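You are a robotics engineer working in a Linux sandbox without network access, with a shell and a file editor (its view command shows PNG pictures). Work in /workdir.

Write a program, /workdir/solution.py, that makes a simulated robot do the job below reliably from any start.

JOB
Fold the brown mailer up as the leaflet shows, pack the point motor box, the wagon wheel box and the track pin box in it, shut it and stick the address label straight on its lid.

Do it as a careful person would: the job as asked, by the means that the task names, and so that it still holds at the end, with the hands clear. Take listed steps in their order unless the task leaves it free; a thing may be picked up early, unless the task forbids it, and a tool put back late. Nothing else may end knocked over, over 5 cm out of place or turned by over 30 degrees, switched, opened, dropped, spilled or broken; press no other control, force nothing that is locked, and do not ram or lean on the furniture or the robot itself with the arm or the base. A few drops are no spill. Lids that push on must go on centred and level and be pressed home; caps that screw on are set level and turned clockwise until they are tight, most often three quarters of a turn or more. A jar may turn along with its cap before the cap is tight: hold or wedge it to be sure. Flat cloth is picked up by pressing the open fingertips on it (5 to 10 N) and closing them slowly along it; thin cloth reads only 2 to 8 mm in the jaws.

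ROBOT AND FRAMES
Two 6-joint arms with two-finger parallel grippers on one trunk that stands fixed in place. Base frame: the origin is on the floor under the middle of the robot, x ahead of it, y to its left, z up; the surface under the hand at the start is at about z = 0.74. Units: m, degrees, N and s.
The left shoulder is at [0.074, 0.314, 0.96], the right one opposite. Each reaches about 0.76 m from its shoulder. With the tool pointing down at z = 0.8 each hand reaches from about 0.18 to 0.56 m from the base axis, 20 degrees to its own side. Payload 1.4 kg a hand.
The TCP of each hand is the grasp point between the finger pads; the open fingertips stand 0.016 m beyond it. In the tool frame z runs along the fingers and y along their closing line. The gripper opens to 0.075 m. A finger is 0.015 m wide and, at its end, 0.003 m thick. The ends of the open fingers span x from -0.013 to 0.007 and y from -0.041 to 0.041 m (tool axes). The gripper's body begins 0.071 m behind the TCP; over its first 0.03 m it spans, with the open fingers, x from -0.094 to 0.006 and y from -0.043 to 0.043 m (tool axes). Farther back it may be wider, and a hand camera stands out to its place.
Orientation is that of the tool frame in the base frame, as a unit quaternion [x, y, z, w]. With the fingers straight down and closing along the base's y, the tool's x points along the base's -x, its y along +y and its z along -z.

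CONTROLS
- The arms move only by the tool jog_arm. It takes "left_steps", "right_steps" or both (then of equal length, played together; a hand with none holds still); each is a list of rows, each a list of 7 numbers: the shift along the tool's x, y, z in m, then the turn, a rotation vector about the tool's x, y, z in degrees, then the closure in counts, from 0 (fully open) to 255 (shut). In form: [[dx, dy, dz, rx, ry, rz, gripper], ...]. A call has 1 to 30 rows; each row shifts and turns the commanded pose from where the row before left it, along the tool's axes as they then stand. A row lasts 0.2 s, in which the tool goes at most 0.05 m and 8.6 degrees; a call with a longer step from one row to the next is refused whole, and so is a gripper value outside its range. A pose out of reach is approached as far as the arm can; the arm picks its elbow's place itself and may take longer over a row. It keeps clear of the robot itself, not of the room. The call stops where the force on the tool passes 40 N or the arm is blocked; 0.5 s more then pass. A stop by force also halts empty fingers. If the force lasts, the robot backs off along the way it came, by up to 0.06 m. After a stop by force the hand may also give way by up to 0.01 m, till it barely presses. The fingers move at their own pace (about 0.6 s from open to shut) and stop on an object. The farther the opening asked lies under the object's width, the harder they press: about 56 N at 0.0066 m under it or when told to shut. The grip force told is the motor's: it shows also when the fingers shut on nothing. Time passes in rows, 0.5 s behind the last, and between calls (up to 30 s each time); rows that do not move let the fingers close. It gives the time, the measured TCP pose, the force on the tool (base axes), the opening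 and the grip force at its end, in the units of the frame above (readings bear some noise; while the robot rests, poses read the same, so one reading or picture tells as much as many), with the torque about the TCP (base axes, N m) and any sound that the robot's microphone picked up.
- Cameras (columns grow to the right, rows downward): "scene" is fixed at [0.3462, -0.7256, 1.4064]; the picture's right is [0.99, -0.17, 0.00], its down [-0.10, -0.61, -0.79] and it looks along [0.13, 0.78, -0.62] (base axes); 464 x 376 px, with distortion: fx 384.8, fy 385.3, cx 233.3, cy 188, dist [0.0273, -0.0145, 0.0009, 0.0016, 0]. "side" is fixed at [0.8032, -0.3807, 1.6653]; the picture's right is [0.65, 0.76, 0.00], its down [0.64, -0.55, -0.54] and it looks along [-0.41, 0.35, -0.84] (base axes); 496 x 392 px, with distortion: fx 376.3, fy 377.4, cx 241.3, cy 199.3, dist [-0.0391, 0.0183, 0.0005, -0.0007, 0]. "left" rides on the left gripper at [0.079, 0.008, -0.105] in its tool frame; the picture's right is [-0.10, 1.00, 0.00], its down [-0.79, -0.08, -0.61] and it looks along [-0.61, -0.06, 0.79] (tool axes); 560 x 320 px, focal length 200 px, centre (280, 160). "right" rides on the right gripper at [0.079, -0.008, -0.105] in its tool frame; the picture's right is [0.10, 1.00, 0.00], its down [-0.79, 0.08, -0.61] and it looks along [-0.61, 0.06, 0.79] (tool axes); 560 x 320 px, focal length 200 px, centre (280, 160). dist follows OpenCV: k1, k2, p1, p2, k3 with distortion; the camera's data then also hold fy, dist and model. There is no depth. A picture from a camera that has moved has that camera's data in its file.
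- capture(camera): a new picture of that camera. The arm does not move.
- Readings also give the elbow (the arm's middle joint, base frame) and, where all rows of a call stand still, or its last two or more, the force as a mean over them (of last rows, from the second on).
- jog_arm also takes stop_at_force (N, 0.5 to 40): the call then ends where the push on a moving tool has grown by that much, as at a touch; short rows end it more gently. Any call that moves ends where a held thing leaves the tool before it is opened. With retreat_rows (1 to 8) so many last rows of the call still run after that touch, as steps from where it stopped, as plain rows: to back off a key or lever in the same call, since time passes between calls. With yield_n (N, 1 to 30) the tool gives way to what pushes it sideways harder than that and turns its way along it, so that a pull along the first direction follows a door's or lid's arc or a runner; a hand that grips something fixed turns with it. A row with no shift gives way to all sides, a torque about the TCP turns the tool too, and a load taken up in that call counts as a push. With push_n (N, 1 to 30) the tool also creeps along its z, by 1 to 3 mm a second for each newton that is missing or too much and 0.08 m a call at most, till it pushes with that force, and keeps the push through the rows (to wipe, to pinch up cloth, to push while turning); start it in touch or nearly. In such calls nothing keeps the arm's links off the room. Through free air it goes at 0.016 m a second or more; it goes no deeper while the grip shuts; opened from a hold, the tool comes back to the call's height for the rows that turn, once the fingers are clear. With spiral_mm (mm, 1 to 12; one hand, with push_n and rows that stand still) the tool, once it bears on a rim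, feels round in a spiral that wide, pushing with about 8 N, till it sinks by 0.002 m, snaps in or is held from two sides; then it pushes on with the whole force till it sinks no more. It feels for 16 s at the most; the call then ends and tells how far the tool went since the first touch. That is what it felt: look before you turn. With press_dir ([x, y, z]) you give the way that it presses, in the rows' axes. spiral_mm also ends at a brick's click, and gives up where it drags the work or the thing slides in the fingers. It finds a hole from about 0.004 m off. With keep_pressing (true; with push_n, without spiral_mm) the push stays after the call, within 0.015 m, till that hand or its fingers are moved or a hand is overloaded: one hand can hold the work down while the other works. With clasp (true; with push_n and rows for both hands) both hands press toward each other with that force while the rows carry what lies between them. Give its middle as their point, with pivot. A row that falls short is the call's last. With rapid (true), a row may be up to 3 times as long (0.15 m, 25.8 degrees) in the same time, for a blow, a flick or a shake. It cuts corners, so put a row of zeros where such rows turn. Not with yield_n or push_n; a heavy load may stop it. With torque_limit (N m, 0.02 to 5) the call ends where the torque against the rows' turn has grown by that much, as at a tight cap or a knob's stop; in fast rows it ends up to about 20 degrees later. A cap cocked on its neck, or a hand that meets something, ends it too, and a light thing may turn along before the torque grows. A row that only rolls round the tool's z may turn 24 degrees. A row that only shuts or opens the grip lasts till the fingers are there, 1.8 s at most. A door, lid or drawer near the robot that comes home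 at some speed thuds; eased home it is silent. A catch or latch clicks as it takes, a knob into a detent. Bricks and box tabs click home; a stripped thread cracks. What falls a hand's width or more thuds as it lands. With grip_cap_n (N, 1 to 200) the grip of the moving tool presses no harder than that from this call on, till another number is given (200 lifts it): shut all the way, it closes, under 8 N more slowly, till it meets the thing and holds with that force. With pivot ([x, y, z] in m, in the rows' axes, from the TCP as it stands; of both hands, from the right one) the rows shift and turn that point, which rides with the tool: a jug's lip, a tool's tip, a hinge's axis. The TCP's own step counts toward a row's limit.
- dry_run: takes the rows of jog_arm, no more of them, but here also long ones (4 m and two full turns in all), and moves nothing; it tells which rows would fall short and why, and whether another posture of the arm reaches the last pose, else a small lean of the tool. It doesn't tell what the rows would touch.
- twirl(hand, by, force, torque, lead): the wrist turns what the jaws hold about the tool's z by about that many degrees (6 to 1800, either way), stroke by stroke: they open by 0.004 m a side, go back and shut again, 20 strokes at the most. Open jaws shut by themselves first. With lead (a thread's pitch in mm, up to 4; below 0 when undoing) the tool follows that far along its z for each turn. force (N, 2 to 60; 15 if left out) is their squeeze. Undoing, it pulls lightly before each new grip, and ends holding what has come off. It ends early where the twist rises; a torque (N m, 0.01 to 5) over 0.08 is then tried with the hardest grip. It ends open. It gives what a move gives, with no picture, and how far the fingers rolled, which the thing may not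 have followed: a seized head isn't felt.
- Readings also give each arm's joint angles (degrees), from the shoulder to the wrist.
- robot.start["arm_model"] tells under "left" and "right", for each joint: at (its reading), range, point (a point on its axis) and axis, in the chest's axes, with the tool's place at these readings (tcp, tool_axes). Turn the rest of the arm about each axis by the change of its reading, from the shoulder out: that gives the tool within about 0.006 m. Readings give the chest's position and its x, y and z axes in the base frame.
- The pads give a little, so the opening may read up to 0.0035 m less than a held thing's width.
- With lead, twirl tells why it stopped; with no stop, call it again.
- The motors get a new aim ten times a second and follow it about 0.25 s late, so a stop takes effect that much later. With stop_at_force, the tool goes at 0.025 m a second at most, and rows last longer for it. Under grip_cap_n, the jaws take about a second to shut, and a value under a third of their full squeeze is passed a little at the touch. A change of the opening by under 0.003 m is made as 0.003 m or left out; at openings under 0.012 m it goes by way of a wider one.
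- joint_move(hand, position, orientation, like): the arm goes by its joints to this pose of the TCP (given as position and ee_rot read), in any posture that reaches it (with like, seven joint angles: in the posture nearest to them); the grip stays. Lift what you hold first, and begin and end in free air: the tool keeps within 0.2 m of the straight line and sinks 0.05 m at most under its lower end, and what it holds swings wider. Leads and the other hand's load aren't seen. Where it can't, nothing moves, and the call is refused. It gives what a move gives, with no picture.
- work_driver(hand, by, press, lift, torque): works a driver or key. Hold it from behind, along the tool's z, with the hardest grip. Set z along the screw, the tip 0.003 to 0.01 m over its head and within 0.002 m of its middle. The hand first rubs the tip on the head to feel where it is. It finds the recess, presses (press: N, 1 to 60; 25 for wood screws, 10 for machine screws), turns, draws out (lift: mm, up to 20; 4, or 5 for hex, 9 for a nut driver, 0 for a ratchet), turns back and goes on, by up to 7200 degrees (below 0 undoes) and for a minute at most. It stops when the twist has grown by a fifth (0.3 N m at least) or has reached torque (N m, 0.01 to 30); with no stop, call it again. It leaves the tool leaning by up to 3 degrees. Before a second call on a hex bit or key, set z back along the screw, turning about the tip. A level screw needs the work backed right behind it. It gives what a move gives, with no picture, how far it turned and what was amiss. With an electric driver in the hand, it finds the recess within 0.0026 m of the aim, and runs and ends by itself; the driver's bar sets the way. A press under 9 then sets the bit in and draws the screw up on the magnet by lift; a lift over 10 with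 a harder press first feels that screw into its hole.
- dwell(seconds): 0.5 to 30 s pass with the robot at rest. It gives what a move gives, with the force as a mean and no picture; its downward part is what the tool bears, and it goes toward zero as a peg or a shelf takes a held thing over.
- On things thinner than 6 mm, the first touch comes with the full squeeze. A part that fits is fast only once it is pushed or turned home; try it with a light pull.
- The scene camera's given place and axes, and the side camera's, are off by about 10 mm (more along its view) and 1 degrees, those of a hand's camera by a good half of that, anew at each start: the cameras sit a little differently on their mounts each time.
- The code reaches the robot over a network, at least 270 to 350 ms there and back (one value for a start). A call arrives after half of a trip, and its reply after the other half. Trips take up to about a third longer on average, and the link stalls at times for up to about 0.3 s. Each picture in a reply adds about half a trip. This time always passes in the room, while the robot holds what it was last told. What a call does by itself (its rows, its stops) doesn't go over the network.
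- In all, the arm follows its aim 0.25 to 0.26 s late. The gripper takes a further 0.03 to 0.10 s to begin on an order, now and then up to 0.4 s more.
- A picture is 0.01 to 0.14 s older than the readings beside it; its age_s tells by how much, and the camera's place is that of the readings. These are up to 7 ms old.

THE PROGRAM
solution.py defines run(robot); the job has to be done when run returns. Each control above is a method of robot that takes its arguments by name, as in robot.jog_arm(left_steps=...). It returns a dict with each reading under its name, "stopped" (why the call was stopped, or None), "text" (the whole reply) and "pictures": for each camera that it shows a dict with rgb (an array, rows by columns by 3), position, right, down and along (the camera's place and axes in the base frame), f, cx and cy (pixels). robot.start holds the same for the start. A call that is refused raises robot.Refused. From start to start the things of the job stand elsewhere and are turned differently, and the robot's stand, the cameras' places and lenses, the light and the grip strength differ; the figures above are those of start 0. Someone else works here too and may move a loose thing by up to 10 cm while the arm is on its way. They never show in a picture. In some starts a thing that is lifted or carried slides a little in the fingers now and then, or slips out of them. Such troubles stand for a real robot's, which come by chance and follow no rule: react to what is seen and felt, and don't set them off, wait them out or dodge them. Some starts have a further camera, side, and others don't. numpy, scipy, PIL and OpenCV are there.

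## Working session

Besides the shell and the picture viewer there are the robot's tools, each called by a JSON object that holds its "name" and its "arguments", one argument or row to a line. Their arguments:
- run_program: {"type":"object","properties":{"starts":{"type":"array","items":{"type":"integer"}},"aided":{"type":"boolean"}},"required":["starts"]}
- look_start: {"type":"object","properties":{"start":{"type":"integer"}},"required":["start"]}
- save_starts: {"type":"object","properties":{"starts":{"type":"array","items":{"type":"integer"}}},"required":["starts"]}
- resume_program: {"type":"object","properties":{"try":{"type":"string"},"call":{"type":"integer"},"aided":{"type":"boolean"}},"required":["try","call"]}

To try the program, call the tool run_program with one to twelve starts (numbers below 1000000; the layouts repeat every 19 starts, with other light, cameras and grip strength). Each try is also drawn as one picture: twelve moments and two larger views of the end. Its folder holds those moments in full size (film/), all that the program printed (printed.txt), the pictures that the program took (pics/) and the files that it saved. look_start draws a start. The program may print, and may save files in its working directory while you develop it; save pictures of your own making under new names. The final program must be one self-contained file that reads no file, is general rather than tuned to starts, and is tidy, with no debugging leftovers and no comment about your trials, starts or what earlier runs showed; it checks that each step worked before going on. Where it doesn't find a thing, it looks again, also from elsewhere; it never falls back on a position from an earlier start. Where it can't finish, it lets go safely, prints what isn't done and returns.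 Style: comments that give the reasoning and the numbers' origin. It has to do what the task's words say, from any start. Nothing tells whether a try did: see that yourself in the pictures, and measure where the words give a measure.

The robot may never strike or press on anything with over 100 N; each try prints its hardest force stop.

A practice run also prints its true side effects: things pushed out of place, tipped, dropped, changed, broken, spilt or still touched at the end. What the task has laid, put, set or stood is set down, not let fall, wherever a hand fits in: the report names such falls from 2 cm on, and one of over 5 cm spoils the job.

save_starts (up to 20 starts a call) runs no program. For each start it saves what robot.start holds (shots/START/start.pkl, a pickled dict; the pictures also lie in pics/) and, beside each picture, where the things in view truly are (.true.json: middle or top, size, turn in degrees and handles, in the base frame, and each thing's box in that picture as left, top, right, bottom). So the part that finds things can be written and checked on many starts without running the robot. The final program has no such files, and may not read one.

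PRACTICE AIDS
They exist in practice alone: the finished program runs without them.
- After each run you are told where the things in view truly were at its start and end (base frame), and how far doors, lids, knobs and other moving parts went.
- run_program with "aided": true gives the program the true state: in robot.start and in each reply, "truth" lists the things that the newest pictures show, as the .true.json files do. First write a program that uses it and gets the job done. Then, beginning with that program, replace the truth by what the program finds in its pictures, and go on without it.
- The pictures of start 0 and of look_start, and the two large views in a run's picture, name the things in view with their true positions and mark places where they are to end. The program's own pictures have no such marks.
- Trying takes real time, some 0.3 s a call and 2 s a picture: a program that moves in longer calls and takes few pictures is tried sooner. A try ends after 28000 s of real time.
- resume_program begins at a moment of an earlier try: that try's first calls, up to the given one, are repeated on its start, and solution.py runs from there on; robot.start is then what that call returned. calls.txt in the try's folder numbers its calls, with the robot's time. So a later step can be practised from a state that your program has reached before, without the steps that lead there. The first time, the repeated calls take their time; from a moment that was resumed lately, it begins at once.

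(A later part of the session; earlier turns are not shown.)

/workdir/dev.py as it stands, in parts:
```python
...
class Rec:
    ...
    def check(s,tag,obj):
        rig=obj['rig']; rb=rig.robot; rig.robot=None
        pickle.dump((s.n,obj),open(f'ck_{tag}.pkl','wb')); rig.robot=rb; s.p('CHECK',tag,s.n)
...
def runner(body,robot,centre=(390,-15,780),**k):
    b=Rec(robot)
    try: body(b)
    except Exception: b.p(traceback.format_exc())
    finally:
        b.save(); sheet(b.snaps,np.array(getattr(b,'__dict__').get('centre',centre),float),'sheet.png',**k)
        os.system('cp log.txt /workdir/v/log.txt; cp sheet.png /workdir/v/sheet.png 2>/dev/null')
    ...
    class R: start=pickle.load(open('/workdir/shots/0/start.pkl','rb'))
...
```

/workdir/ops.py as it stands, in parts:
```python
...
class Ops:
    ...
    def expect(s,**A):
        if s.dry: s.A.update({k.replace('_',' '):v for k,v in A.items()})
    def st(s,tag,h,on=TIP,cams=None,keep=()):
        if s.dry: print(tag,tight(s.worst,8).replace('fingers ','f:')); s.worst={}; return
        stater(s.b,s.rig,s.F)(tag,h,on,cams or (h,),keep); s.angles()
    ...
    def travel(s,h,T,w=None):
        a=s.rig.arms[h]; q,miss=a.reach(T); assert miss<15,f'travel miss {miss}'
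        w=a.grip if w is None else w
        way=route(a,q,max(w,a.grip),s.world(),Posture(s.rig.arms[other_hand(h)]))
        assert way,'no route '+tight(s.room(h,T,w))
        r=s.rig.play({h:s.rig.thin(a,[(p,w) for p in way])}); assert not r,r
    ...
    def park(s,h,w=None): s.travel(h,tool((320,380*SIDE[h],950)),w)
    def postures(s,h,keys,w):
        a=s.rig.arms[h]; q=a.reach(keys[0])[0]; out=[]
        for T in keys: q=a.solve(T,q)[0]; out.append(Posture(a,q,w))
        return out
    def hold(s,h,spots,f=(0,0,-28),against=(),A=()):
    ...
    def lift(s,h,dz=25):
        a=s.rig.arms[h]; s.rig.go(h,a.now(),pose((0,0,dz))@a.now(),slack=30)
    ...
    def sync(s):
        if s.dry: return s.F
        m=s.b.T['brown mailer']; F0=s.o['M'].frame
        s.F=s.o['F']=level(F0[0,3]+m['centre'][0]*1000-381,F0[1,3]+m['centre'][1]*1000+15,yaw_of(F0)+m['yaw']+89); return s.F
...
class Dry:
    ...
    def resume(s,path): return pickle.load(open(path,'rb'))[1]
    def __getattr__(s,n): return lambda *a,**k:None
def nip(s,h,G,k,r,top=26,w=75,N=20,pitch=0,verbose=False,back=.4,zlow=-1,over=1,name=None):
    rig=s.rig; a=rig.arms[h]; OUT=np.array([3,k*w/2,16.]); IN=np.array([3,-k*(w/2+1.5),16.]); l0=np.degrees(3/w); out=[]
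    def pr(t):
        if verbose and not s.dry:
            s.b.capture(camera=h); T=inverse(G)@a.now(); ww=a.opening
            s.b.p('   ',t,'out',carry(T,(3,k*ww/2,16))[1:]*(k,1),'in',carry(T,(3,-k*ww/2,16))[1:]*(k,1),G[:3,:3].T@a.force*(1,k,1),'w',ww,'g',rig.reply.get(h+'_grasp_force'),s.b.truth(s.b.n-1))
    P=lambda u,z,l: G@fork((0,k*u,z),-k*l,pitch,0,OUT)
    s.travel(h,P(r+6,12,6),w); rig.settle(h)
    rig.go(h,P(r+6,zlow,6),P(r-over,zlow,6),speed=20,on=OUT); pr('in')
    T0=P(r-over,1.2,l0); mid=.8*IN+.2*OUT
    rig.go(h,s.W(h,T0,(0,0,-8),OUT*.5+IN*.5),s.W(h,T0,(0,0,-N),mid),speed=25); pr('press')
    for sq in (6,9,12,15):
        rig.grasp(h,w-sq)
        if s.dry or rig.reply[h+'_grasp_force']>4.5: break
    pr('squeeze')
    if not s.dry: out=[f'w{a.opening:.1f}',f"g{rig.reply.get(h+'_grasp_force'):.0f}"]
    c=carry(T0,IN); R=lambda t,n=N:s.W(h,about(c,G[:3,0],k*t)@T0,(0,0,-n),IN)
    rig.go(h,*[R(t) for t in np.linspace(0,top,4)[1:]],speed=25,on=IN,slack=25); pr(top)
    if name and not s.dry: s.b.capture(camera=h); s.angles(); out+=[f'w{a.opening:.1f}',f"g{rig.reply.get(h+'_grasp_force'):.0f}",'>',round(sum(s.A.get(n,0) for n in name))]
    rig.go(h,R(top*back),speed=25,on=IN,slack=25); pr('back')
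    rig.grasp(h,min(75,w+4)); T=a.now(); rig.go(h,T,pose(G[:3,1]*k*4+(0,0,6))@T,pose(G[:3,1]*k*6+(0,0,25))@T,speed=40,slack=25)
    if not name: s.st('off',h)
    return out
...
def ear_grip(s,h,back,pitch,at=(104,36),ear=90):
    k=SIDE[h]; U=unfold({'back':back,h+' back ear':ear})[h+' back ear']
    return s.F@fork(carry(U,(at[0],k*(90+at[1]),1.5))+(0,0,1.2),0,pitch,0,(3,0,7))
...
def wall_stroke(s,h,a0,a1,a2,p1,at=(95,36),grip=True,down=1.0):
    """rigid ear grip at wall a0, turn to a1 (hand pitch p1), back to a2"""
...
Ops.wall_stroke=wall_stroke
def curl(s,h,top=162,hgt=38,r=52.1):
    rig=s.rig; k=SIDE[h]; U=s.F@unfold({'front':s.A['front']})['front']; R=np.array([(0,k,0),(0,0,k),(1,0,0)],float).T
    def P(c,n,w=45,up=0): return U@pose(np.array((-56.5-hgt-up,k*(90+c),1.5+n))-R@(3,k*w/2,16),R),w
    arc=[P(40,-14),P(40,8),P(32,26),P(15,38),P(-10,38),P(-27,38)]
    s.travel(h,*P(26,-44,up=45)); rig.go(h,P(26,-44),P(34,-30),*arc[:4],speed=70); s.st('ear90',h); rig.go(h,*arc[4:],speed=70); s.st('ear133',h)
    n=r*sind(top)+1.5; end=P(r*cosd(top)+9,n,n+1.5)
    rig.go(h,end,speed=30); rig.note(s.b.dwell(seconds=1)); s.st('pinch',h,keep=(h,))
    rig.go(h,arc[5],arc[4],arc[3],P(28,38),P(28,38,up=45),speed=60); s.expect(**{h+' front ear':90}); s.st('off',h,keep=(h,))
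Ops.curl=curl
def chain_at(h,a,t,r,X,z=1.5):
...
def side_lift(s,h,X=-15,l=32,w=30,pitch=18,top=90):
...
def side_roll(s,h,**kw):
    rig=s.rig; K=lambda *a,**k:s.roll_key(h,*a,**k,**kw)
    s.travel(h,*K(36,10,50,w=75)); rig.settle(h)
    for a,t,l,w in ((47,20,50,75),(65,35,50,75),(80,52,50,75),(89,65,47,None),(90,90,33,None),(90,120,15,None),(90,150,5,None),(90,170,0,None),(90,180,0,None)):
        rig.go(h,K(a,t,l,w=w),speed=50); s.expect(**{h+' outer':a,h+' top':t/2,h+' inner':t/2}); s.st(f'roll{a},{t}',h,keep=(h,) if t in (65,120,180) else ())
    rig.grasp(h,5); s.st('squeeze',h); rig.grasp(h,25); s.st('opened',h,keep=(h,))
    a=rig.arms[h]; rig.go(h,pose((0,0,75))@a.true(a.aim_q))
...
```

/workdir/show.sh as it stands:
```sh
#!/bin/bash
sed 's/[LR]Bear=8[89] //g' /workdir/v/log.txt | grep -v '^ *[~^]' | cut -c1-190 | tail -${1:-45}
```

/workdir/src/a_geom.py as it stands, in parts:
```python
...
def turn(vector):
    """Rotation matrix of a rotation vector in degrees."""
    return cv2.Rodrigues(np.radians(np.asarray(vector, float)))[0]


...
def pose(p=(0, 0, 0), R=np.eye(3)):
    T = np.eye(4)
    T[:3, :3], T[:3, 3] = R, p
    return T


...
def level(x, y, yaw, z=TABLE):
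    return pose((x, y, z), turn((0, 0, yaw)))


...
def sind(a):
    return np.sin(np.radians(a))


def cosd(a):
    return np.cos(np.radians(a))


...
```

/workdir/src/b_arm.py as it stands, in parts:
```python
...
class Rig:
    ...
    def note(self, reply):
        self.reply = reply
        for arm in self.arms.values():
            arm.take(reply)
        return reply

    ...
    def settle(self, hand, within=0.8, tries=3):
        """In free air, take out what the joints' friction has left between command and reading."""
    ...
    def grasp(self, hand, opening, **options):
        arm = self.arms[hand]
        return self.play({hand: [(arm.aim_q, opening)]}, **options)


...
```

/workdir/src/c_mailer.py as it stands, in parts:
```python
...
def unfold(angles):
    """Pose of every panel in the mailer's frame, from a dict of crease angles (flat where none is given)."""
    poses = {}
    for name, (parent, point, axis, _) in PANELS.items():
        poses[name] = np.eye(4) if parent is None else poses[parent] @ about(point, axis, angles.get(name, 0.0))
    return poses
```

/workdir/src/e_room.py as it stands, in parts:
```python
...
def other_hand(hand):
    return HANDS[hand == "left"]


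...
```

{"name": "resume_program", "arguments": {
  "try": "028_start0",
  "call": 179,
  "aided": true
}}

```text
start 0: the program ran to its end; ended at 494 s after 131 calls; force stops 1, the hardest at 40 N; side effects: none; picture: runs/049_start0/film.png
truly, at the start (base frame, m): brown mailer middle [0.381, -0.015, 0.741], turned -89.0 degrees; point motor box middle [0.573, 0.393, 0.754], turned -5.0 degrees; brown mailer inside top [0.385, -0.015, 0.743], turned -89.0 degrees; wagon wheel box middle [0.565, 0.311, 0.754], turned -5.0 degrees; track pin box middle [0.557, 0.229, 0.754], turned -5.0 degrees; address label middle [0.507, -0.368, 0.815], turned -97.0 degrees; brown mailer right front ear middle [0.291, -0.131, 0.741], turned to -0.0 degrees (shut 90.0, open 0.0); brown mailer front wall middle [0.288, -0.016, 0.741], turned to 0.0 degrees (shut 90.0, open 0.0); brown mailer right outer wall middle [0.382, -0.145, 0.741], turned to -0.0 degrees (shut 90.0, open 0.0); brown mailer right wall top middle [0.383, -0.185, 0.741], turned to 0.0 degrees (shut 90.0, open 0.0); brown mailer right inner wall middle [0.383, -0.224, 0.741], turned to 0.0 degrees (shut 90.0, open 0.0); brown mailer right back ear middle [0.474, -0.13, 0.741], turned to 0.0 degrees (shut 90.0, open 0.0); brown mailer back wall middle [0.474, -0.014, 0.741], turned to -0.0 degrees (shut 90.0, open 0.0); brown mailer left front ear middle [0.288, 0.099, 0.741], turned to -0.0 degrees (shut 90.0, open 0.0); brown mailer left outer wall middle [0.38, 0.115, 0.741], turned to -0.0 degrees (shut 90.0, open 0.0); brown mailer left back ear middle [0.472, 0.101, 0.741], turned to 0.0 degrees (shut 90.0, open 0.0)
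truly, at the end (base frame, m): brown mailer middle [0.455, -0.015, 0.742], turned -87.0 degrees; point motor box middle [0.573, 0.393, 0.754], turned -5.0 degrees; brown mailer inside top [0.459, -0.014, 0.743], turned -87.0 degrees; wagon wheel box middle [0.566, 0.311, 0.754], turned -5.0 degrees; track pin box middle [0.559, 0.23, 0.754], turned -5.0 degrees; address label middle [0.507, -0.368, 0.815], turned -97.0 degrees; label feeder middle [0.55, -0.373, 0.777], turned -97.0 degrees; brown mailer right inner wall middle [0.465, -0.223, 0.743], turned to 0.9 degrees (shut 90.0, open 0.0); brown mailer left inner wall middle [0.444, 0.194, 0.742], turned to 0.5 degrees (shut 90.0, open 0.0); brown mailer right front ear middle [0.4, -0.133, 0.776], turned to 2.0 degrees (shut 90.0, open 0.0); brown mailer right wall top middle [0.463, -0.184, 0.742], turned to 0.8 degrees (shut 90.0, open 0.0); order board middle [0.566, 0.313, 0.743], turned -5.0 degrees; brown mailer left wall top middle [0.446, 0.155, 0.742], turned to 0.5 degrees (shut 90.0, open 0.0); brown mailer right outer wall middle [0.461, -0.145, 0.742], turned to -0.0 degrees (shut 90.0, open 0.0); brown mailer left front ear middle [0.388, 0.097, 0.776], turned to 1.8 degrees (shut 90.0, open 0.0); brown mailer left outer wall middle [0.448, 0.115, 0.742], turned to 0.1 degrees (shut 90.0, open 0.0)
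truly, parts that move: brown mailer right front ear turns from 90 (shut) to 0 (open) degrees: -0 at the start, -27.9 to 12.5 on the way, 2 at the end; brown mailer front wall turns from 90 (shut) to 0 (open) degrees: 0 at the start, 0 to 147.4 on the way, 81.8 at the end; brown mailer right outer wall turns from 90 (shut) to 0 (open) degrees: -0 at the start, -3.2 to 1 on the way, -0 at the end; brown mailer right wall top turns from 90 (shut) to 0 (open) degrees: 0 at the start, -0.1 to 1.4 on the way, 0.8 at the end; brown mailer right inner wall turns from 90 (shut) to 0 (open) degrees: 0 at the start, -0.1 to 0.9 on the way, 0.9 at the end; brown mailer right back ear turns from 90 (shut) to 0 (open) degrees: 0 at the start, 0 to 89.7 on the way, 88.4 at the end; brown mailer back wall turns from 90 (shut) to 0 (open) degrees: -0 at the start, -0 to 92.4 on the way, 35.5 at the end; brown mailer left front ear turns from 90 (shut) to 0 (open) degrees: -0 at the start, -27.9 to 12.7 on the way, 1.8 at the end
```

```bash
cd /workdir; ./show.sh
```

```text
[180] s [-60.  395.1 210.3] [1.4 0.9 0. ] w0 M=[379, -14, 741],1,t0
[188] grip [ 93.6 -90.   39.2] [ 2.7  1.3 -0.1] w2 RBear=90 M=[379, -14, 742],1,t0
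[191] back59 [ 44.7 -90.1  53.4] [ 0.  -0.8  1.7] w2 RBear=90 Bwall=58 M=[378, -14, 742],1,t0
[198] grip [ 77.  -89.3  51.1] [1.2 0.5 2.1] w2 RBear=90 Bwall=24 M=[380, -12, 742],1,t0
[201] back83 [ 25.7 -90.1  45.3] [-0.1 -0.4  1.6] w2 Bwall=82 Fwall=1 M=[382, -13, 742],-1,t0
[209] grip [ 65.9 -90.   53.6] [-0.2  0.   0. ] w2 Bwall=35 Fwall=1 M=[382, -12, 742],0,t0
[212] back96 [ 16.2 -90.8  37.9] [-2.1 -0.7  6.6] w2 Bwall=92 Fwall=1 M=[381, -13, 743],-1,t1
[217] free [ 60.  -90.8  89.4] [-1.4  0.  -0.2] w14 Bwall=40 M=[382, -12, 742],0,t0
[228] down [-10.9 125.1   4.1] [-1.6  2.3  7.3] w0 M=[382, -12, 741],0,t0
[229] down [ -10.3 -124.8    4.3] [-1.1 -0.3  2.7] w0 M=[382, -12, 741],0,t0
[234] up [ 33.7 123.5  27.1] [-0.1 -0.2 -1. ] w0 M=[425, -14, 742],1,t0
CHECK back 236
   STOP 244 stopped in row 7 (left hand): the force on the tool passed its limit at 40 N (the readings are from after the 
[248] off [-99.6  23.4  29.2] [-0.2 -0.1 -0.9] w75 Bwall=35 Fwall=7 M=[429, -15, 742],2,t0
hold right 2.1 25 -40 15 15 0 fingers front=3 fingers right back ear=10 right back ear=13 front=15 other=15 right front ear=15 fingers right front ear=16 fingers back=19
[261] fold150 [-7.  33.5 34.3] [-3.3  3.1 12.9] w30 RFear=-28 LFear=-28 Bwall=36 Fwall=147 M=[431, -14, 741],1,t0
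[264]   off [-86.5  35.  100.2] [ 0.2 -0.2 -0.7] w30 RFear=-11 LFear=-11 Bwall=36 Fwall=82 M=[431, -14, 741],1,t0
[266] front [-73.   35.  106.7] [ 0.2 -0.2 -0.7] w30 RFear=-11 LFear=-11 Bwall=36 Fwall=82 M=[431, -14, 741],1,t0
CHECK front 266
hold right 28.8 -10 -135 15 25 0 
[278] ear90 [-59.2 116.5  41.8] [-3.2  2.7  0.6] w45 LIwall=1 LWtop=1 ROwall=1 RFear=-11 LOwall=-4 LFear=13 Fwall=112 M=[435, -14, 743],0,t1
[280] ear133 [-53.8  70.7  43.9] [-2.2  1.8  0.8] w45 LWtop=1 RFear=-11 LFear=2 Fwall=117 M=[437, -15, 741],-1,t0
[283] pinch [-57.9  53.9  42.6] [-1.2  0.9  0.4] w19 LWtop=1 RFear=-11 LFear=2 Fwall=98 M=[437, -14, 741],-1,t0
[285] off [-56.  116.3  84.3] [-0.1 -0.3 -0.1] w45 RFear=-11 LFear=2 Fwall=82 M=[440, -14, 742],-2,t0
hold left 28.3 -10 135 5 25 0 
[297] ear90 [ -57.3 -117.4   41.4] [-2.9 -3.   1.1] w44 RWtop=1 ROwall=-3 RFear=12 LFear=2 Fwall=111 M=[444, -14, 743],-1,t1
[299] ear133 [-52.  -71.   41.7] [-0.6 -0.9  1.4] w44 RWtop=1 RFear=2 LFear=2 Fwall=118 M=[447, -13, 741],0,t0
[302] pinch [-57.3 -55.   41. ] [-1.1 -1.1  0.3] w20 RWtop=1 RFear=2 LFear=2 Fwall=98 M=[447, -13, 741],0,t0
[304] off [ -54.4 -117.7   84.1] [ 0.2  1.3 -1.4] w45 RFear=2 LFear=2 Fwall=82 M=[455, -15, 742],3,t0
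[310] end [-115.1  401.3  210.9] [0.2 0.7 0.7] w0 RFear=2 LFear=2 M=[455, -15, 742],3,t0
CHECK ears 310
```

```bash
cd /workdir
python3 - <<'E'
s=open('/workdir/ops.py').read()
a=s.index("def curl("); z=s.index("Ops.curl=curl")
s=s[:a]+'''def curl_keys(s,h,top=162,hgt=38,r=52.1,pitch=42):
    k=SIDE[h]; U=s.F@unfold({'front':s.A['front']})['front']; R=turn((0,0,-k*pitch))@np.array([(0,k,0),(0,0,k),(1,0,0)],float).T
    def P(c,n,w=45,up=0): return U@pose(np.array((-56.5-hgt-up,k*(90+c),1.5+n))-R@(-2,k*w/2,16),R),w
    n=r*sind(top)+1.5
    return P,[P(34,-26),P(38,-8),P(36,14),P(24,30),P(0,39),P(-20,39),P(-36,39)],P(r*cosd(top)-1,n,n+1.5)
def curl(s,h,**kw):
    rig=s.rig; P,arc,end=curl_keys(s,h,**kw)
    s.travel(h,*P(34,-26,up=45)); rig.go(h,*arc[:3],speed=70); s.st('ear20',h); rig.go(h,*arc[3:5],speed=70); s.st('ear90',h); rig.go(h,*arc[5:],speed=70); s.st('ear133',h)
    rig.go(h,end,speed=30); rig.note(s.b.dwell(seconds=1)); s.st('pinch',h,keep=(h,))
    rig.go(h,arc[6],arc[5],arc[4],P(18,39),P(18,39,up=45),speed=60); s.expect(**{h+' front ear':90}); s.st('off',h,keep=(h,))
'''+s[z:]
open('/workdir/ops.py','w').write(s)
E
cat > solution.py <<'E'
import sys; sys.path.insert(0,'/workdir')
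from ops import *
def body(b):
    o=b.resume('/workdir/runs/049_start0/ck_front.pkl'); s=Ops(b,o); rig=s.rig; F=s.F
    for h in HANDS:
        g=other_hand(h); k=SIDE[h]
        for x in HANDS: s.lift(x); s.park(x)
        P,arc,end=curl_keys(s,h)
        s.hold(g,[(-5,-k*30),(10,-k*30),(-5,-k*55)],(0,0,-22),s.postures(h,[arc[0][0],arc[4][0],end[0]],45)); s.curl(h); F=s.sync()
    for x in HANDS: s.lift(x); s.park(x)
    s.st('end','left',cams=('side','scene'),keep=('side',)); s.sync(); b.check('ears',o)
def run(robot): runner(body,robot,centre=(430,-15,780),size=250)
if __name__=='__main__': body(Dry())
E
time python3 solution.py
```

```text
hold right 17.00619082194473 -5 -55 15 5 0 fingers right back ear=17 other=21 right back ear=24
ear20 f:floor=-1 f:left front ear=-1 other arm=2 f:right back ear=2 right back ear=7
ear90 f:left front ear=-2 f:front=5
ear133 f:left front ear=-1 f:front=5
pinch f:front=-0 f:left front ear=2
off f:left front ear=-4 f:front=2
hold left 14.936112383537015 -5 30 5 15 30 fingers left front ear=16 left front ear=16 other=19 left back ear=21 front=21
ear20 f:floor=-1 f:right front ear=-1 f:left front ear=6 left front ear=6
ear90 f:right front ear=-2 f:front=4
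ear133 f:right front ear=-1 f:front=4
pinch f:front=-0 f:right front ear=2
off f:right front ear=-4 f:front=2
end f:floor=-1 f:left front ear=6 left front ear=6
real	0m6.490s
user	0m6.550s
sys	0m0.060s
```

{"name": "resume_program", "arguments": {
  "try": "049_start0",
  "call": 266,
  "aided": true
}}

```text
start 0: the program ran to its end; ended at 502 s after 48 calls; force stops 1, the hardest at 40 N; side effects: none; picture: runs/050_start0/film.png
truly, at the start (base frame, m): brown mailer middle [0.381, -0.015, 0.741], turned -89.0 degrees; point motor box middle [0.573, 0.393, 0.754], turned -5.0 degrees; brown mailer inside top [0.385, -0.015, 0.743], turned -89.0 degrees; wagon wheel box middle [0.565, 0.311, 0.754], turned -5.0 degrees; track pin box middle [0.557, 0.229, 0.754], turned -5.0 degrees; address label middle [0.507, -0.368, 0.815], turned -97.0 degrees; brown mailer right front ear middle [0.291, -0.131, 0.741], turned to -0.0 degrees (shut 90.0, open 0.0); brown mailer front wall middle [0.288, -0.016, 0.741], turned to 0.0 degrees (shut 90.0, open 0.0); brown mailer right outer wall middle [0.382, -0.145, 0.741], turned to -0.0 degrees (shut 90.0, open 0.0); brown mailer right wall top middle [0.383, -0.185, 0.741], turned to 0.0 degrees (shut 90.0, open 0.0); brown mailer right inner wall middle [0.383, -0.224, 0.741], turned to 0.0 degrees (shut 90.0, open 0.0); brown mailer right back ear middle [0.474, -0.13, 0.741], turned to 0.0 degrees (shut 90.0, open 0.0); brown mailer back wall middle [0.474, -0.014, 0.741], turned to -0.0 degrees (shut 90.0, open 0.0); brown mailer left front ear middle [0.288, 0.099, 0.741], turned to -0.0 degrees (shut 90.0, open 0.0); brown mailer left outer wall middle [0.38, 0.115, 0.741], turned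 to -0.0 degrees (shut 90.0, open 0.0); brown mailer left back ear middle [0.472, 0.101, 0.741], turned to 0.0 degrees (shut 90.0, open 0.0)
truly, at the end (base frame, m): brown mailer middle [0.451, -0.014, 0.741], turned -88.0 degrees; point motor box middle [0.574, 0.393, 0.754], turned -3.0 degrees; brown mailer inside top [0.455, -0.014, 0.743], turned -88.0 degrees; wagon wheel box middle [0.569, 0.311, 0.754], turned -4.0 degrees; track pin box middle [0.563, 0.229, 0.754], turned -4.0 degrees; address label middle [0.507, -0.368, 0.815], turned -97.0 degrees; label feeder middle [0.55, -0.373, 0.777], turned -97.0 degrees; brown mailer right inner wall middle [0.459, -0.223, 0.742], turned to -0.1 degrees (shut 90.0, open 0.0); brown mailer left inner wall middle [0.444, 0.195, 0.742], turned to 0.3 degrees (shut 90.0, open 0.0); brown mailer right front ear middle [0.395, -0.131, 0.776], turned to 2.0 degrees (shut 90.0, open 0.0); brown mailer right wall top middle [0.457, -0.184, 0.742], turned to 0.8 degrees (shut 90.0, open 0.0); order board middle [0.569, 0.313, 0.743], turned -4.0 degrees; brown mailer left wall top middle [0.445, 0.156, 0.742], turned to 0.4 degrees (shut 90.0, open 0.0); brown mailer right outer wall middle [0.456, -0.144, 0.742], turned to 0.2 degrees (shut 90.0, open 0.0); brown mailer left front ear middle [0.386, 0.099, 0.776], turned to 1.8 degrees (shut 90.0, open 0.0); brown mailer left outer wall middle [0.446, 0.116, 0.742], turned to 0.2 degrees (shut 90.0, open 0.0)
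truly, parts that move: brown mailer right front ear turns from 90 (shut) to 0 (open) degrees: -0 at the start, -27.9 to 16.4 on the way, 2 at the end; brown mailer front wall turns from 90 (shut) to 0 (open) degrees: 0 at the start, 0 to 147.4 on the way, 81.8 at the end; brown mailer right outer wall turns from 90 (shut) to 0 (open) degrees: -0 at the start, -0.8 to 0.8 on the way, 0.2 at the end; brown mailer right wall top turns from 90 (shut) to 0 (open) degrees: 0 at the start, -0.1 to 1.3 on the way, 0.8 at the end; brown mailer right inner wall turns from 90 (shut) to 0 (open) degrees: 0 at the start, -0.1 to 0 on the way, -0.1 at the end; brown mailer right back ear turns from 90 (shut) to 0 (open) degrees: 0 at the start, 0 to 89.7 on the way, 88.3 at the end; brown mailer back wall turns from 90 (shut) to 0 (open) degrees: -0 at the start, -0 to 92.4 on the way, 35.7 at the end; brown mailer left front ear turns from 90 (shut) to 0 (open) degrees: -0 at the start, -27.9 to 16.3 on the way, 1.8 at the end
```

```bash
cd /workdir; ./show.sh
```

```text
hold right 17.0 -5 -55 15 5 0 fingers right back ear=17 other=21 right back ear=24
[278] ear20 [-75.6 130.   32.7] [-2.1  1.2  0.4] w45 LFear=11 Fwall=93 RFear=-11 Bwall=36 M=[431, -14, 741],1,t0
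[280] ear90 [-60.7 105.3  31.6] [-4.3  5.   1.2] w45 LFear=16 Fwall=102 RFear=-11 LOwall=-2 LWtop=1 Bwall=36 M=[437, -18, 742],-3,t0
[282] ear133 [-65.5  68.6  29.5] [-4.5  3.7 -0.1] w45 LFear=16 Fwall=101 RFear=-11 Bwall=36 M=[439, -19, 742],-4,t0
[285] pinch [-57.8  44.9  36.9] [-0.5  0.4  0.5] w19 LFear=2 Fwall=97 RFear=-11 Bwall=36 M=[439, -19, 741],-4,t0
[287] off [-54.3 110.9  82.6] [ 0.2  0.5 -1.1] w45 LFear=2 Fwall=82 RFear=-11 Bwall=36 M=[440, -19, 741],-4,t0
hold left 17.1 -5 55 15 5 0 fingers left back ear=17 left back ear=24
[299] ear20 [ -74.8 -129.7   33.3] [-1.9  0.5 -0.6] w44 LFear=2 Fwall=92 RFear=10 Bwall=36 M=[440, -19, 741],-4,t0
[301] ear90 [ -59.  -105.6   29.4] [-2.8 -3.1  2.1] w44 LFear=2 Fwall=100 RFear=16 Bwall=36 RWtop=1 M=[447, -15, 742],0,t0
[303] ear133 [-60.6 -91.9  19.6] [ -5.3 -12.3   0.5] w44 LFear=2 Fwall=100 RFear=16 Bwall=36 RWtop=1 M=[449, -14, 742],1,t0
[306] pinch [-53.9 -45.4  34.9] [ 0.  -0.1  0.4] w19 LFear=2 Fwall=96 RFear=2 Bwall=36 RWtop=1 M=[450, -14, 741],2,t0
[308] off [ -52.1 -111.1   83. ] [-0.1  0.5 -0.1] w45 LFear=2 Fwall=82 RFear=2 Bwall=36 M=[451, -14, 741],2,t0
[314] end [-121.   401.4  206. ] [0.  0.3 0.4] w0 LFear=2 RFear=2 M=[451, -14, 741],2,t0
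CHECK ears 314
```

```bash
cd /workdir
cat >> ops.py <<'E'
def twist_key(s,h,a,aw=None,hgt=47,r=37):
    k=SIDE[h]; n=h+' front ear'; U=s.F@unfold({'front':aw or s.A['front'],n:a})[n]; R=np.array([(0,-k,0),(0,0,-k),(1,0,0)],float).T
    return pose((0,0,1.2))@U@pose(np.array((-56.5-hgt,k*(90+r),1.5))-R@TIP,R)
def twist(s,h,top=162,a0=12):
    rig=s.rig; aw=s.A['front']; K=lambda a:twist_key(s,h,a,aw)
    s.travel(h,K(a0)@pose((0,0,-45)),60); rig.settle(h); rig.go(h,K(a0)); rig.grasp(h,0); s.st('grip',h)
    rig.go(h,*[K(a) for a in np.linspace(a0,90,7)[1:]]); s.st('ear90',h)
    rig.go(h,*[K(a) for a in np.linspace(90,top,7)[1:]]); rig.note(s.b.dwell(seconds=1)); s.st('top',h,keep=(h,))
    rig.go(h,*[K(a) for a in np.linspace(top,90,7)[1:]]); rig.grasp(h,16); rig.go(h,K(90)@pose((0,0,-45))); s.expect(**{h+' front ear':90}); s.st('off',h,keep=(h,))
Ops.twist=twist
E
cat > solution.py <<'E'
import sys; sys.path.insert(0,'/workdir')
from ops import *
def body(b):
    o=b.resume('/workdir/runs/049_start0/ck_front.pkl'); s=Ops(b,o); rig=s.rig; F=s.F
    for h in HANDS:
        g=other_hand(h); k=SIDE[h]
        for x in HANDS: s.lift(x); s.park(x)
        s.hold(g,[(10,-k*55),(-5,-k*55),(0,-k*130)],(0,0,-22),s.postures(h,[twist_key(s,h,a) for a in (12,60,110,140,162)],30)); s.twist(h); F=s.sync()
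    for x in HANDS: s.lift(x); s.park(x)
    s.st('end','left',cams=('side','scene'),keep=('side',)); s.sync(); b.check('ears',o)
def run(robot): runner(body,robot,centre=(430,-15,780),size=250)
if __name__=='__main__': body(Dry())
E
time python3 solution.py
```

```text
hold right 21.051518785151124 0 -130 5 40 30 other=23
grip f:floor=-1 f:right outer=-1 f:right top=-0 other arm=2 f:right back ear=2 f:right inner=3 f:left front ear=6 right back ear=7
ear90 f:left front ear=7
top f:front=3
off f:front=6
hold left 20.79235973800337 0 130 5 40 30 other=23
grip f:left outer=-1 f:right outer=-1 f:left top=-1 f:right top=-0 f:left inner=2 f:right inner=3 f:right front ear=6
ear90 f:right front ear=7
top f:front=3
off f:front=6
end f:left outer=-1 f:left top=-1 f:left inner=2
real	0m6.158s
user	0m6.166s
sys	0m0.084s
```

{"name": "resume_program", "arguments": {
  "try": "049_start0",
  "call": 266,
  "aided": true
}}

```text
start 0: the program ran to its end; ended at 508 s after 53 calls; force stops 0; side effects: none; picture: runs/051_start0/film.png
truly, at the start (base frame, m): brown mailer middle [0.381, -0.015, 0.741], turned -89.0 degrees; point motor box middle [0.573, 0.393, 0.754], turned -5.0 degrees; brown mailer inside top [0.385, -0.015, 0.743], turned -89.0 degrees; wagon wheel box middle [0.565, 0.311, 0.754], turned -5.0 degrees; track pin box middle [0.557, 0.229, 0.754], turned -5.0 degrees; address label middle [0.507, -0.368, 0.815], turned -97.0 degrees; brown mailer right front ear middle [0.291, -0.131, 0.741], turned to -0.0 degrees (shut 90.0, open 0.0); brown mailer front wall middle [0.288, -0.016, 0.741], turned to 0.0 degrees (shut 90.0, open 0.0); brown mailer right outer wall middle [0.382, -0.145, 0.741], turned to -0.0 degrees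 (shut 90.0, open 0.0); brown mailer right wall top middle [0.383, -0.185, 0.741], turned to 0.0 degrees (shut 90.0, open 0.0); brown mailer right inner wall middle [0.383, -0.224, 0.741], turned to 0.0 degrees (shut 90.0, open 0.0); brown mailer right back ear middle [0.474, -0.13, 0.741], turned to 0.0 degrees (shut 90.0, open 0.0); brown mailer back wall middle [0.474, -0.014, 0.741], turned to -0.0 degrees (shut 90.0, open 0.0); brown mailer left front ear middle [0.288, 0.099, 0.741], turned to -0.0 degrees (shut 90.0, open 0.0); brown mailer left outer wall middle [0.38, 0.115, 0.741], turned to -0.0 degrees (shut 90.0, open 0.0); brown mailer left back ear middle [0.472, 0.101, 0.741], turned to 0.0 degrees (shut 90.0, open 0.0)
truly, at the end (base frame, m): brown mailer middle [0.431, -0.014, 0.742], turned -89.0 degrees; point motor box middle [0.573, 0.393, 0.754], turned -5.0 degrees; brown mailer inside top [0.435, -0.014, 0.743], turned -89.0 degrees; wagon wheel box middle [0.565, 0.311, 0.754], turned -5.0 degrees; track pin box middle [0.557, 0.229, 0.754], turned -5.0 degrees; address label middle [0.507, -0.368, 0.815], turned -97.0 degrees; label feeder middle [0.55, -0.373, 0.777], turned -97.0 degrees; brown mailer right inner wall middle [0.435, -0.223, 0.742], turned to -0.1 degrees (shut 90.0, open 0.0); brown mailer left inner wall middle [0.427, 0.195, 0.742], turned to -0.1 degrees (shut 90.0, open 0.0); brown mailer right wall top middle [0.434, -0.183, 0.742], turned to 0.5 degrees (shut 90.0, open 0.0); brown mailer left wall top middle [0.428, 0.156, 0.742], turned to 0.5 degrees (shut 90.0, open 0.0); order board middle [0.565, 0.313, 0.743], turned -5.0 degrees; brown mailer right front ear middle [0.396, -0.104, 0.78], turned to 90.4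 degrees (shut 90.0, open 0.0); brown mailer right outer wall middle [0.433, -0.144, 0.742], turned to 0.0 degrees (shut 90.0, open 0.0); brown mailer left outer wall middle [0.429, 0.116, 0.742], turned to -0.0 degrees (shut 90.0, open 0.0); brown mailer left front ear middle [0.393, 0.075, 0.78], turned to 90.5 degrees (shut 90.0, open 0.0)
truly, parts that move: brown mailer right front ear turns from 90 (shut) to 0 (open) degrees: -0 at the start, -10.9 to 161.5 on the way, 90.4 at the end; brown mailer front wall turns from 90 (shut) to 0 (open) degrees: 0 at the start, 0 to 83 on the way, 81.8 at the end; brown mailer right outer wall turns from 90 (shut) to 0 (open) degrees: -0 at the start, -0 to 0.1 on the way, 0 at the end; brown mailer right wall top turns from 90 (shut) to 0 (open) degrees: 0 at the start, 0 to 0.5 on the way, 0.5 at the end; brown mailer right inner wall turns from 90 (shut) to 0 (open) degrees: 0 at the start, -0.1 to 0 on the way, -0.1 at the end; brown mailer right back ear turns from 90 (shut) to 0 (open) degrees: 0 at the start, 0 to 88.5 on the way, 88.4 at the end; brown mailer back wall turns from 90 (shut) to 0 (open) degrees: -0 at the start, -0 to 35.6 on the way, 35.5 at the end; brown mailer left front ear turns from 90 (shut) to 0 (open) degrees: -0 at the start, -10.9 to 161.4 on the way, 90.5 at the end
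```

```bash
cd /workdir; ./show.sh
```

```text
hold right 21.1 0 -130 5 40 30 other=23
[281] grip [-56.3 126.8  51.7] [-0.9  0.7  1. ] w2 LFear=12 RFear=-11 Fwall=82 M=[431, -14, 741],1,t0
[283] ear90 [-27.7  89.8  55.8] [-2.3  2.3  3.3] w2 LFear=90 RFear=-11 Fwall=83 M=[431, -14, 741],1,t0
[286] top [-52.1  54.1  52.8] [-0.6  0.8  5.5] w2 LFear=161 RFear=-11 Fwall=83 M=[431, -14, 741],1,t0
[290] off [-31.6  90.4  99.2] [ 1.7 -0.7  0.3] w16 LFear=90 RFear=-11 Fwall=82 M=[431, -14, 741],1,t0
hold left 21.3 0 130 5 40 30 other=23
[304] grip [ -55.4 -127.4   51.4] [-0.6 -0.4  0.5] w2 LFear=90 RFear=12 Fwall=82 M=[431, -13, 742],1,t0
[306] ear90 [-26.6 -90.3  55.9] [-1.4 -0.6 -0.6] w2 LFear=90 RFear=89 Fwall=82 M=[431, -13, 742],1,t0
[309] top [-51.4 -54.4  52.7] [1.2 1.6 0.5] w2 LFear=90 RFear=162 Fwall=82 M=[431, -13, 741],1,t0
[313] off [-32.6 -91.5  99.8] [-0.2 -0.1 -1.1] w16 LFear=90 RFear=90 Fwall=82 M=[431, -13, 741],1,t0
[319] end [-108.8  396.8  205.6] [1.2 0.1 0.1] w0 LFear=90 RFear=90 M=[431, -14, 742],1,t0
CHECK ears 319
```

```bash
cd /workdir
cat >> ops.py <<'E'
def drag(s,h,goal,y=20):
    rig=s.rig; k=SIDE[h]; U=unfold({'front':s.A['front']})['front']; R=np.array([(0,k,0),(0,0,k),(1,0,0)],float).T
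    K=lambda F:pose((0,0,1.2))@F@U@pose(np.array((-56.5-48,k*y,1.5))-R@TIP,R)
    s.travel(h,K(s.F)@pose((0,0,-45)),30); rig.settle(h); rig.go(h,K(s.F)); rig.grasp(h,0); s.st('grip',h)
    rig.go(h,K(goal),speed=70); rig.settle(h); rig.grasp(h,20); s.F=goal; rig.go(h,K(goal)@pose((0,0,-45))); s.st('dragged',h); s.sync()
Ops.drag=drag
E
sed -i 's/def nip(s,h,G,k,r,top=26,w=75,N=20/def nip(s,h,G,k,r,top=26,w=75,N=14/' ops.py
cat > solution.py <<'E'
import sys; sys.path.insert(0,'/workdir')
from ops import *
def body(b):
    o=b.resume('/workdir/runs/051_start0/ck_ears.pkl'); s=Ops(b,o); rig=s.rig; F=s.F
    s.drag('left',level(350,-15,0)); F=s.F
    h='left'; s.nip(h,F@level(-15,173.1,0,0),1,71,top=26); F=s.sync()
    g='right'; at=(110,28); a0=s.A['back']; s.travel(g,s.ear_grip(g,a0,42-91+a0,at)@pose((0,0,-35)),20); s.wall_stroke(g,a0,91,None,42,at); s.expect(back=90); F=s.sync(); b.check('held',o)
    s.side_lift(h); F=s.sync(); b.check('lifted',o)
    s.side_roll(h); s.st('end','left',cams=('side','scene'),keep=('side',)); s.sync(); b.check('rolled',o)
def run(robot): runner(body,robot,centre=(360,15,780),size=250,span=300)
if __name__=='__main__': body(Dry())
E
time python3 solution.py
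```

```text
grip f:front=-2
dragged f:front=5
off f:left top=-1 f:left inner=-1 f:left outer=-1
grip f:right back ear=-3 right wing=3 lid=3 f:tuck=5 f:lid=6
back91 f:right back ear=-3 right wing=6
under f:left inner=-1
pinch 
raised f:tuck=3 tuck=4
free f:tuck=3 tuck=4
roll47,20 f:left inner=-0
roll65,35 f:left inner=-1
roll80,52 f:left inner=-2 f:left top=-1 f:left outer=-1
roll89,65 f:left outer=-1 f:left inner=-1 f:left front ear=2 f:left top=5 left wing=7
roll90,90 f:left inner=-1 f:left outer=-1 f:left front ear=3 f:tuck=5 left wing=6 lid=7
roll90,120 f:left inner=-1 f:left outer=0 f:left front ear=4 f:left wing=4 f:tuck=4 f:lid=5 left wing=7 lid=7
roll90,150 f:left inner=-1 f:left outer=0 f:left front ear=4 f:left top=4 f:left wing=4 f:left back ear=5 lid=6 left wing=6
roll90,170 f:left inner=-1 f:left outer=1 f:left top=2 f:left back ear=3 f:left front ear=4 lid=6 left wing=7 f:lid=7 f:left wing=7
roll90,180 f:left inner=-1 f:left outer=1 f:left top=2 f:left back ear=2 f:left front ear=4 f:left wing=4 f:lid=5 lid=7 left wing=7
squeeze f:left outer=-3 f:left inner=-2 f:left top=-1 f:left front ear=1 f:left back ear=2 f:left wing=4 f:lid=5 lid=7 left wing=7
opened f:left wing=5 f:lid=5 lid=7 left wing=7 f:left outer=7 f:left inner=8
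end f:left wing=4 f:lid=5 f:tuck=5 left wing=6 lid=7 tuck=7 f:left outer=7 f:left inner=8
real	0m2.063s
user	0m2.115s
sys	0m0.055s
```

```bash
cd /workdir; sed -i 's/42-91+a0/46-91+a0/; s/None,42,at/None,46,at/; s/s.side_lift(h)/s.side_lift(h,pitch=24)/; s/s.side_roll(h)/s.side_roll(h,pitch=25,X=-13)/' solution.py; python3 solution.py | tail -14
```

```text
raised 
free 
roll47,20 f:left inner=-0
roll65,35 f:left inner=-1
roll80,52 f:left inner=-2 f:left top=-1 f:left outer=-1
roll89,65 f:left inner=-1 f:left outer=-1 f:left front ear=1 f:left top=5
roll90,90 f:left inner=-1 f:left outer=-1 f:left front ear=2
roll90,120 f:left inner=-1 f:left outer=0 f:left front ear=4 f:left back ear=8
roll90,150 f:left inner=-1 f:left outer=0 f:left front ear=4 f:left top=5 f:left back ear=5 f:left wing=7
roll90,170 f:left inner=-1 f:left outer=1 f:left top=2 f:left back ear=4 f:left front ear=4 f:left wing=8
roll90,180 f:left inner=-1 f:left outer=1 f:left top=2 f:left back ear=3 f:left front ear=4 f:left wing=8 f:lid=8
squeeze f:left outer=-3 f:left inner=-2 f:left top=-1 f:left front ear=1 f:left back ear=3 f:left wing=8 f:lid=8
opened f:left outer=7 f:left wing=8 f:left inner=8 f:lid=8
end f:left outer=7 f:left inner=8 f:lid=8
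```

{"name": "resume_program", "arguments": {
  "try": "051_start0",
  "call": 319,
  "aided": true
}}

```text
start 0: the program ran to its end; ended at 606 s after 77 calls; force stops 0; side effects: parcel right back ear is still touched; parcel left inner is still touched; picture: runs/052_start0/film.png
truly, at the start (base frame, m): brown mailer middle [0.381, -0.015, 0.741], turned -89.0 degrees; point motor box middle [0.573, 0.393, 0.754], turned -5.0 degrees; brown mailer inside top [0.385, -0.015, 0.743], turned -89.0 degrees; wagon wheel box middle [0.565, 0.311, 0.754], turned -5.0 degrees; track pin box middle [0.557, 0.229, 0.754], turned -5.0 degrees; address label middle [0.507, -0.368, 0.815], turned -97.0 degrees; brown mailer right front ear middle [0.291, -0.131, 0.741], turned to -0.0 degrees (shut 90.0, open 0.0); brown mailer front wall middle [0.288, -0.016, 0.741], turned to 0.0 degrees (shut 90.0, open 0.0); brown mailer right outer wall middle [0.382, -0.145, 0.741], turned to -0.0 degrees (shut 90.0, open 0.0); brown mailer right wall top middle [0.383, -0.185, 0.741], turned to 0.0 degrees (shut 90.0, open 0.0); brown mailer right inner wall middle [0.383, -0.224, 0.741], turned to 0.0 degrees (shut 90.0, open 0.0); brown mailer right back ear middle [0.474, -0.13, 0.741], turned to 0.0 degrees (shut 90.0, open 0.0); brown mailer back wall middle [0.474, -0.014, 0.741], turned to -0.0 degrees (shut 90.0, open 0.0); brown mailer left front ear middle [0.288, 0.099, 0.741], turned to -0.0 degrees (shut 90.0, open 0.0); brown mailer left outer wall middle [0.38, 0.115, 0.741], turned to -0.0 degrees (shut 90.0, open 0.0); brown mailer left back ear middle [0.472, 0.101, 0.741], turned to 0.0 degrees (shut 90.0, open 0.0)
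truly, at the end (base frame, m): brown mailer middle [0.352, -0.018, 0.743], turned -87.0 degrees; point motor box middle [0.573, 0.393, 0.754], turned -5.0 degrees; wagon wheel box middle [0.565, 0.311, 0.754], turned -5.0 degrees; track pin box middle [0.557, 0.229, 0.754], turned -5.0 degrees; address label middle [0.507, -0.368, 0.815], turned -97.0 degrees; brown mailer right back ear middle [0.388, -0.106, 0.777], turned to 92.5 degrees (shut 90.0, open 0.0); brown mailer left inner wall middle [0.347, 0.074, 0.825], turned to 65.4 degrees (shut 90.0, open 0.0); brown mailer left wall top middle [0.346, 0.11, 0.812], turned to 38.5 degrees (shut 90.0, open 0.0); brown mailer right front ear middle [0.32, -0.11, 0.78], turned to 90.2 degrees (shut 90.0, open 0.0); brown mailer left front ear middle [0.311, 0.07, 0.783], turned to 89.1 degrees (shut 90.0, open 0.0); brown mailer right outer wall middle [0.359, -0.148, 0.742], turned to 1.0 degrees (shut 90.0, open 0.0); brown mailer right lid wing middle [0.415, -0.126, 0.869], turned to 0.1 degrees (shut 90.0, open 0.0); brown mailer left outer wall middle [0.347, 0.093, 0.777], turned to 60.3 degrees (shut 90.0, open 0.0); brown mailer left lid wing middle [0.404, 0.092, 0.873], turned to 0.1 degrees (shut 90.0, open 0.0); brown mailer back wall middle [0.409, -0.016, 0.78], turned to 89.7 degrees (shut 90.0, open 0.0); brown mailer right wall top middle [0.361, -0.188, 0.742], turned to 0.4 degrees (shut 90.0, open 0.0)
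truly, parts that move: brown mailer right front ear turns from 90 (shut) to 0 (open) degrees: -0 at the start, -10.9 to 161.5 on the way, 90.2 at the end; brown mailer front wall turns from 90 (shut) to 0 (open) degrees: 0 at the start, 0 to 83 on the way, 82 at the end; brown mailer right outer wall turns from 90 (shut) to 0 (open) degrees: -0 at the start, -0.2 to 1.1 on the way, 1 at the end; brown mailer right wall top turns from 90 (shut) to 0 (open) degrees: 0 at the start, 0 to 0.5 on the way, 0.4 at the end; brown mailer right inner wall turns from 90 (shut) to 0 (open) degrees: 0 at the start, -0.1 to 0 on the way, -0.1 at the end; brown mailer right back ear turns from 90 (shut) to 0 (open) degrees: 0 at the start, 0 to 94.7 on the way, 92.5 at the end; brown mailer back wall turns from 90 (shut) to 0 (open) degrees: -0 at the start, -0 to 90.6 on the way, 89.7 at the end; brown mailer left front ear turns from 90 (shut) to 0 (open) degrees: -0 at the start, -10.9 to 161.4 on the way, 89.1 at the end
```

```bash
cd /workdir; ./show.sh
```

```text
[326] grip [-63.3  23.4  50. ] [-0.8  1.   0.3] w2 Fwall=82 LFear=90 RFear=90 Bwall=36 M=[431, -14, 741],0,t0
[333] dragged [-73.8  19.9  93.8] [ 0.5 -0.4 -0.5] w20 Fwall=81 LFear=90 RFear=90 Bwall=36 M=[355, -14, 741],0,t0
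[345] off [-14.5 213.   34.3] [ 0.5  0.6 -0.5] w74 Fwall=81 LFear=90 Bwall=36 LIwall=3 M=[356, -20, 742],1,t0
[350] grip [ 82.2 -89.7  55.6] [2.  0.5 1.2] w2 LFear=90 RFear=90 Bwall=36 RBear=90 LIwall=3 M=[356, -20, 743],0,t1
[353] back91 [ 27.7 -88.7  55.1] [-1.  -0.5  5. ] w2 Fwall=81 RFear=90 Bwall=90 RBear=91 LIwall=3 M=[355, -19, 742],1,t0
CHECK held 353
[358] under [-17.8 220.1  49.4] [-0.8  4.5  0. ] w30 Fwall=81 RFear=90 LOwall=6 Bwall=91 LWtop=14 RBear=93 LIwall=17 M=[356, -27, 742],2,t0
[360] pinch [-17.  201.2  60.4] [0.1 1.8 0.7] w2 Fwall=81 RFear=90 LOwall=4 Bwall=90 LWtop=22 RBear=92 LIwall=32 M=[355, -23, 742],2,t0
[363] raised [-19.4  91.5 134.4] [1.7 2.5 3.1] w2 LFear=90 RFear=90 Bwall=89 LWtop=15 RBear=94 LIwall=20 M=[355, -23, 743],4,t2
[367] free [-29.8 176.5 137.8] [-0.3 -0.9 -0.9] w25 RFear=90 Bwall=90 LWtop=8 RBear=93 LIwall=14 M=[352, -23, 741],3,t0
CHECK lifted 367
[373] roll47,20 [-11.3 197.1  81.7] [-0.3  0.4  0. ] w74 RFear=90 LOwall=47 Bwall=90 LWtop=8 RBear=93 LIwall=14 M=[352, -23, 742],3,t0
[375] roll65,35 [-13.3 145.6 100.4] [0.  1.  0.2] w74 LFear=90 RFear=90 LOwall=68 Bwall=90 LWtop=11 RBear=93 LIwall=17 M=[352, -23, 742],3,t0
[377] roll80,52 [-12.7  96.7  95.4] [-1.7  1.7  0.5] w74 LFear=90 RFear=90 LOwall=90 LBear=90 Bwall=90 LWtop=12 RBear=93 LIwall=18 M=[352, -23, 742],3,t0
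[379] roll89,65 [-12.6  69.3  79.8] [-0.7  1.6  0.5] w75 LFear=90 RFear=90 LOwall=90 LBear=90 Bwall=90 LWtop=30 RBear=94 LIwall=32 M=[351, -24, 741],4,t0
[381] roll90,90 [-10.3  62.7  65.2] [-0.9  1.8  1.9] w74 LFear=90 RFear=90 LOwall=90 LBear=90 Bwall=90 LWtop=50 RBear=94 LIwall=34 M=[352, -26, 741],3,t0
[383] roll90,120 [-10.1  65.2  49.3] [-1.6  1.5  2. ] w59 Fwall=82 LFear=90 RFear=90 LOwall=90 LBear=90 Bwall=90 LWtop=66 RBear=94 LIwall=49 M=[352, -26, 741],4,t0
[385] roll90,150 [-9.4 73.4 32.9] [0.1 0.3 2.2] w39 Fwall=82 LFear=90 RFear=90 LOwall=90 LBear=90 Bwall=90 LWtop=67 RBear=94 LIwall=80 M=[351, -26, 741],4,t0
[387] roll90,170 [-10.5  82.2  25.1] [0.7 0.3 0.6] w21 Fwall=82 LFear=90 RFear=90 LOwall=90 LBear=90 Bwall=90 LWtop=67 RBear=95 LIwall=101 M=[351, -26, 741],4,t0
[389] roll90,180 [-9.5 88.6 21.4] [-0.1 -1.3  0.1] w12 Fwall=82 LFear=90 RFear=90 LOwall=90 LBear=90 Bwall=90 LWtop=67 RBear=95 LIwall=111 M=[351, -26, 741],4,t0
[391] squeeze [-9.9 88.9 21.5] [ 0.6 -1.   0.4] w9 Fwall=82 LFear=90 RFear=90 LOwall=90 LBear=90 Bwall=90 LWtop=67 RBear=95 LIwall=113 M=[351, -26, 741],4,t0
[393] opened [-9.8 88.1 21.7] [0.1 0.1 0.2] w25 Fwall=82 LFear=90 RFear=90 LOwall=90 LBear=90 Bwall=90 LWtop=63 RBear=95 LIwall=108 M=[351, -26, 741],4,t0
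[396] end [-13.6  92.1  94.1] [ 0.7 -0.4 -0.5] w25 LFear=89 RFear=90 LOwall=60 LBear=90 Bwall=90 ROwall=1 LWtop=38 RBear=92 LIwall=65 M=[352, -18, 743],3,t1
CHECK rolled 396
```

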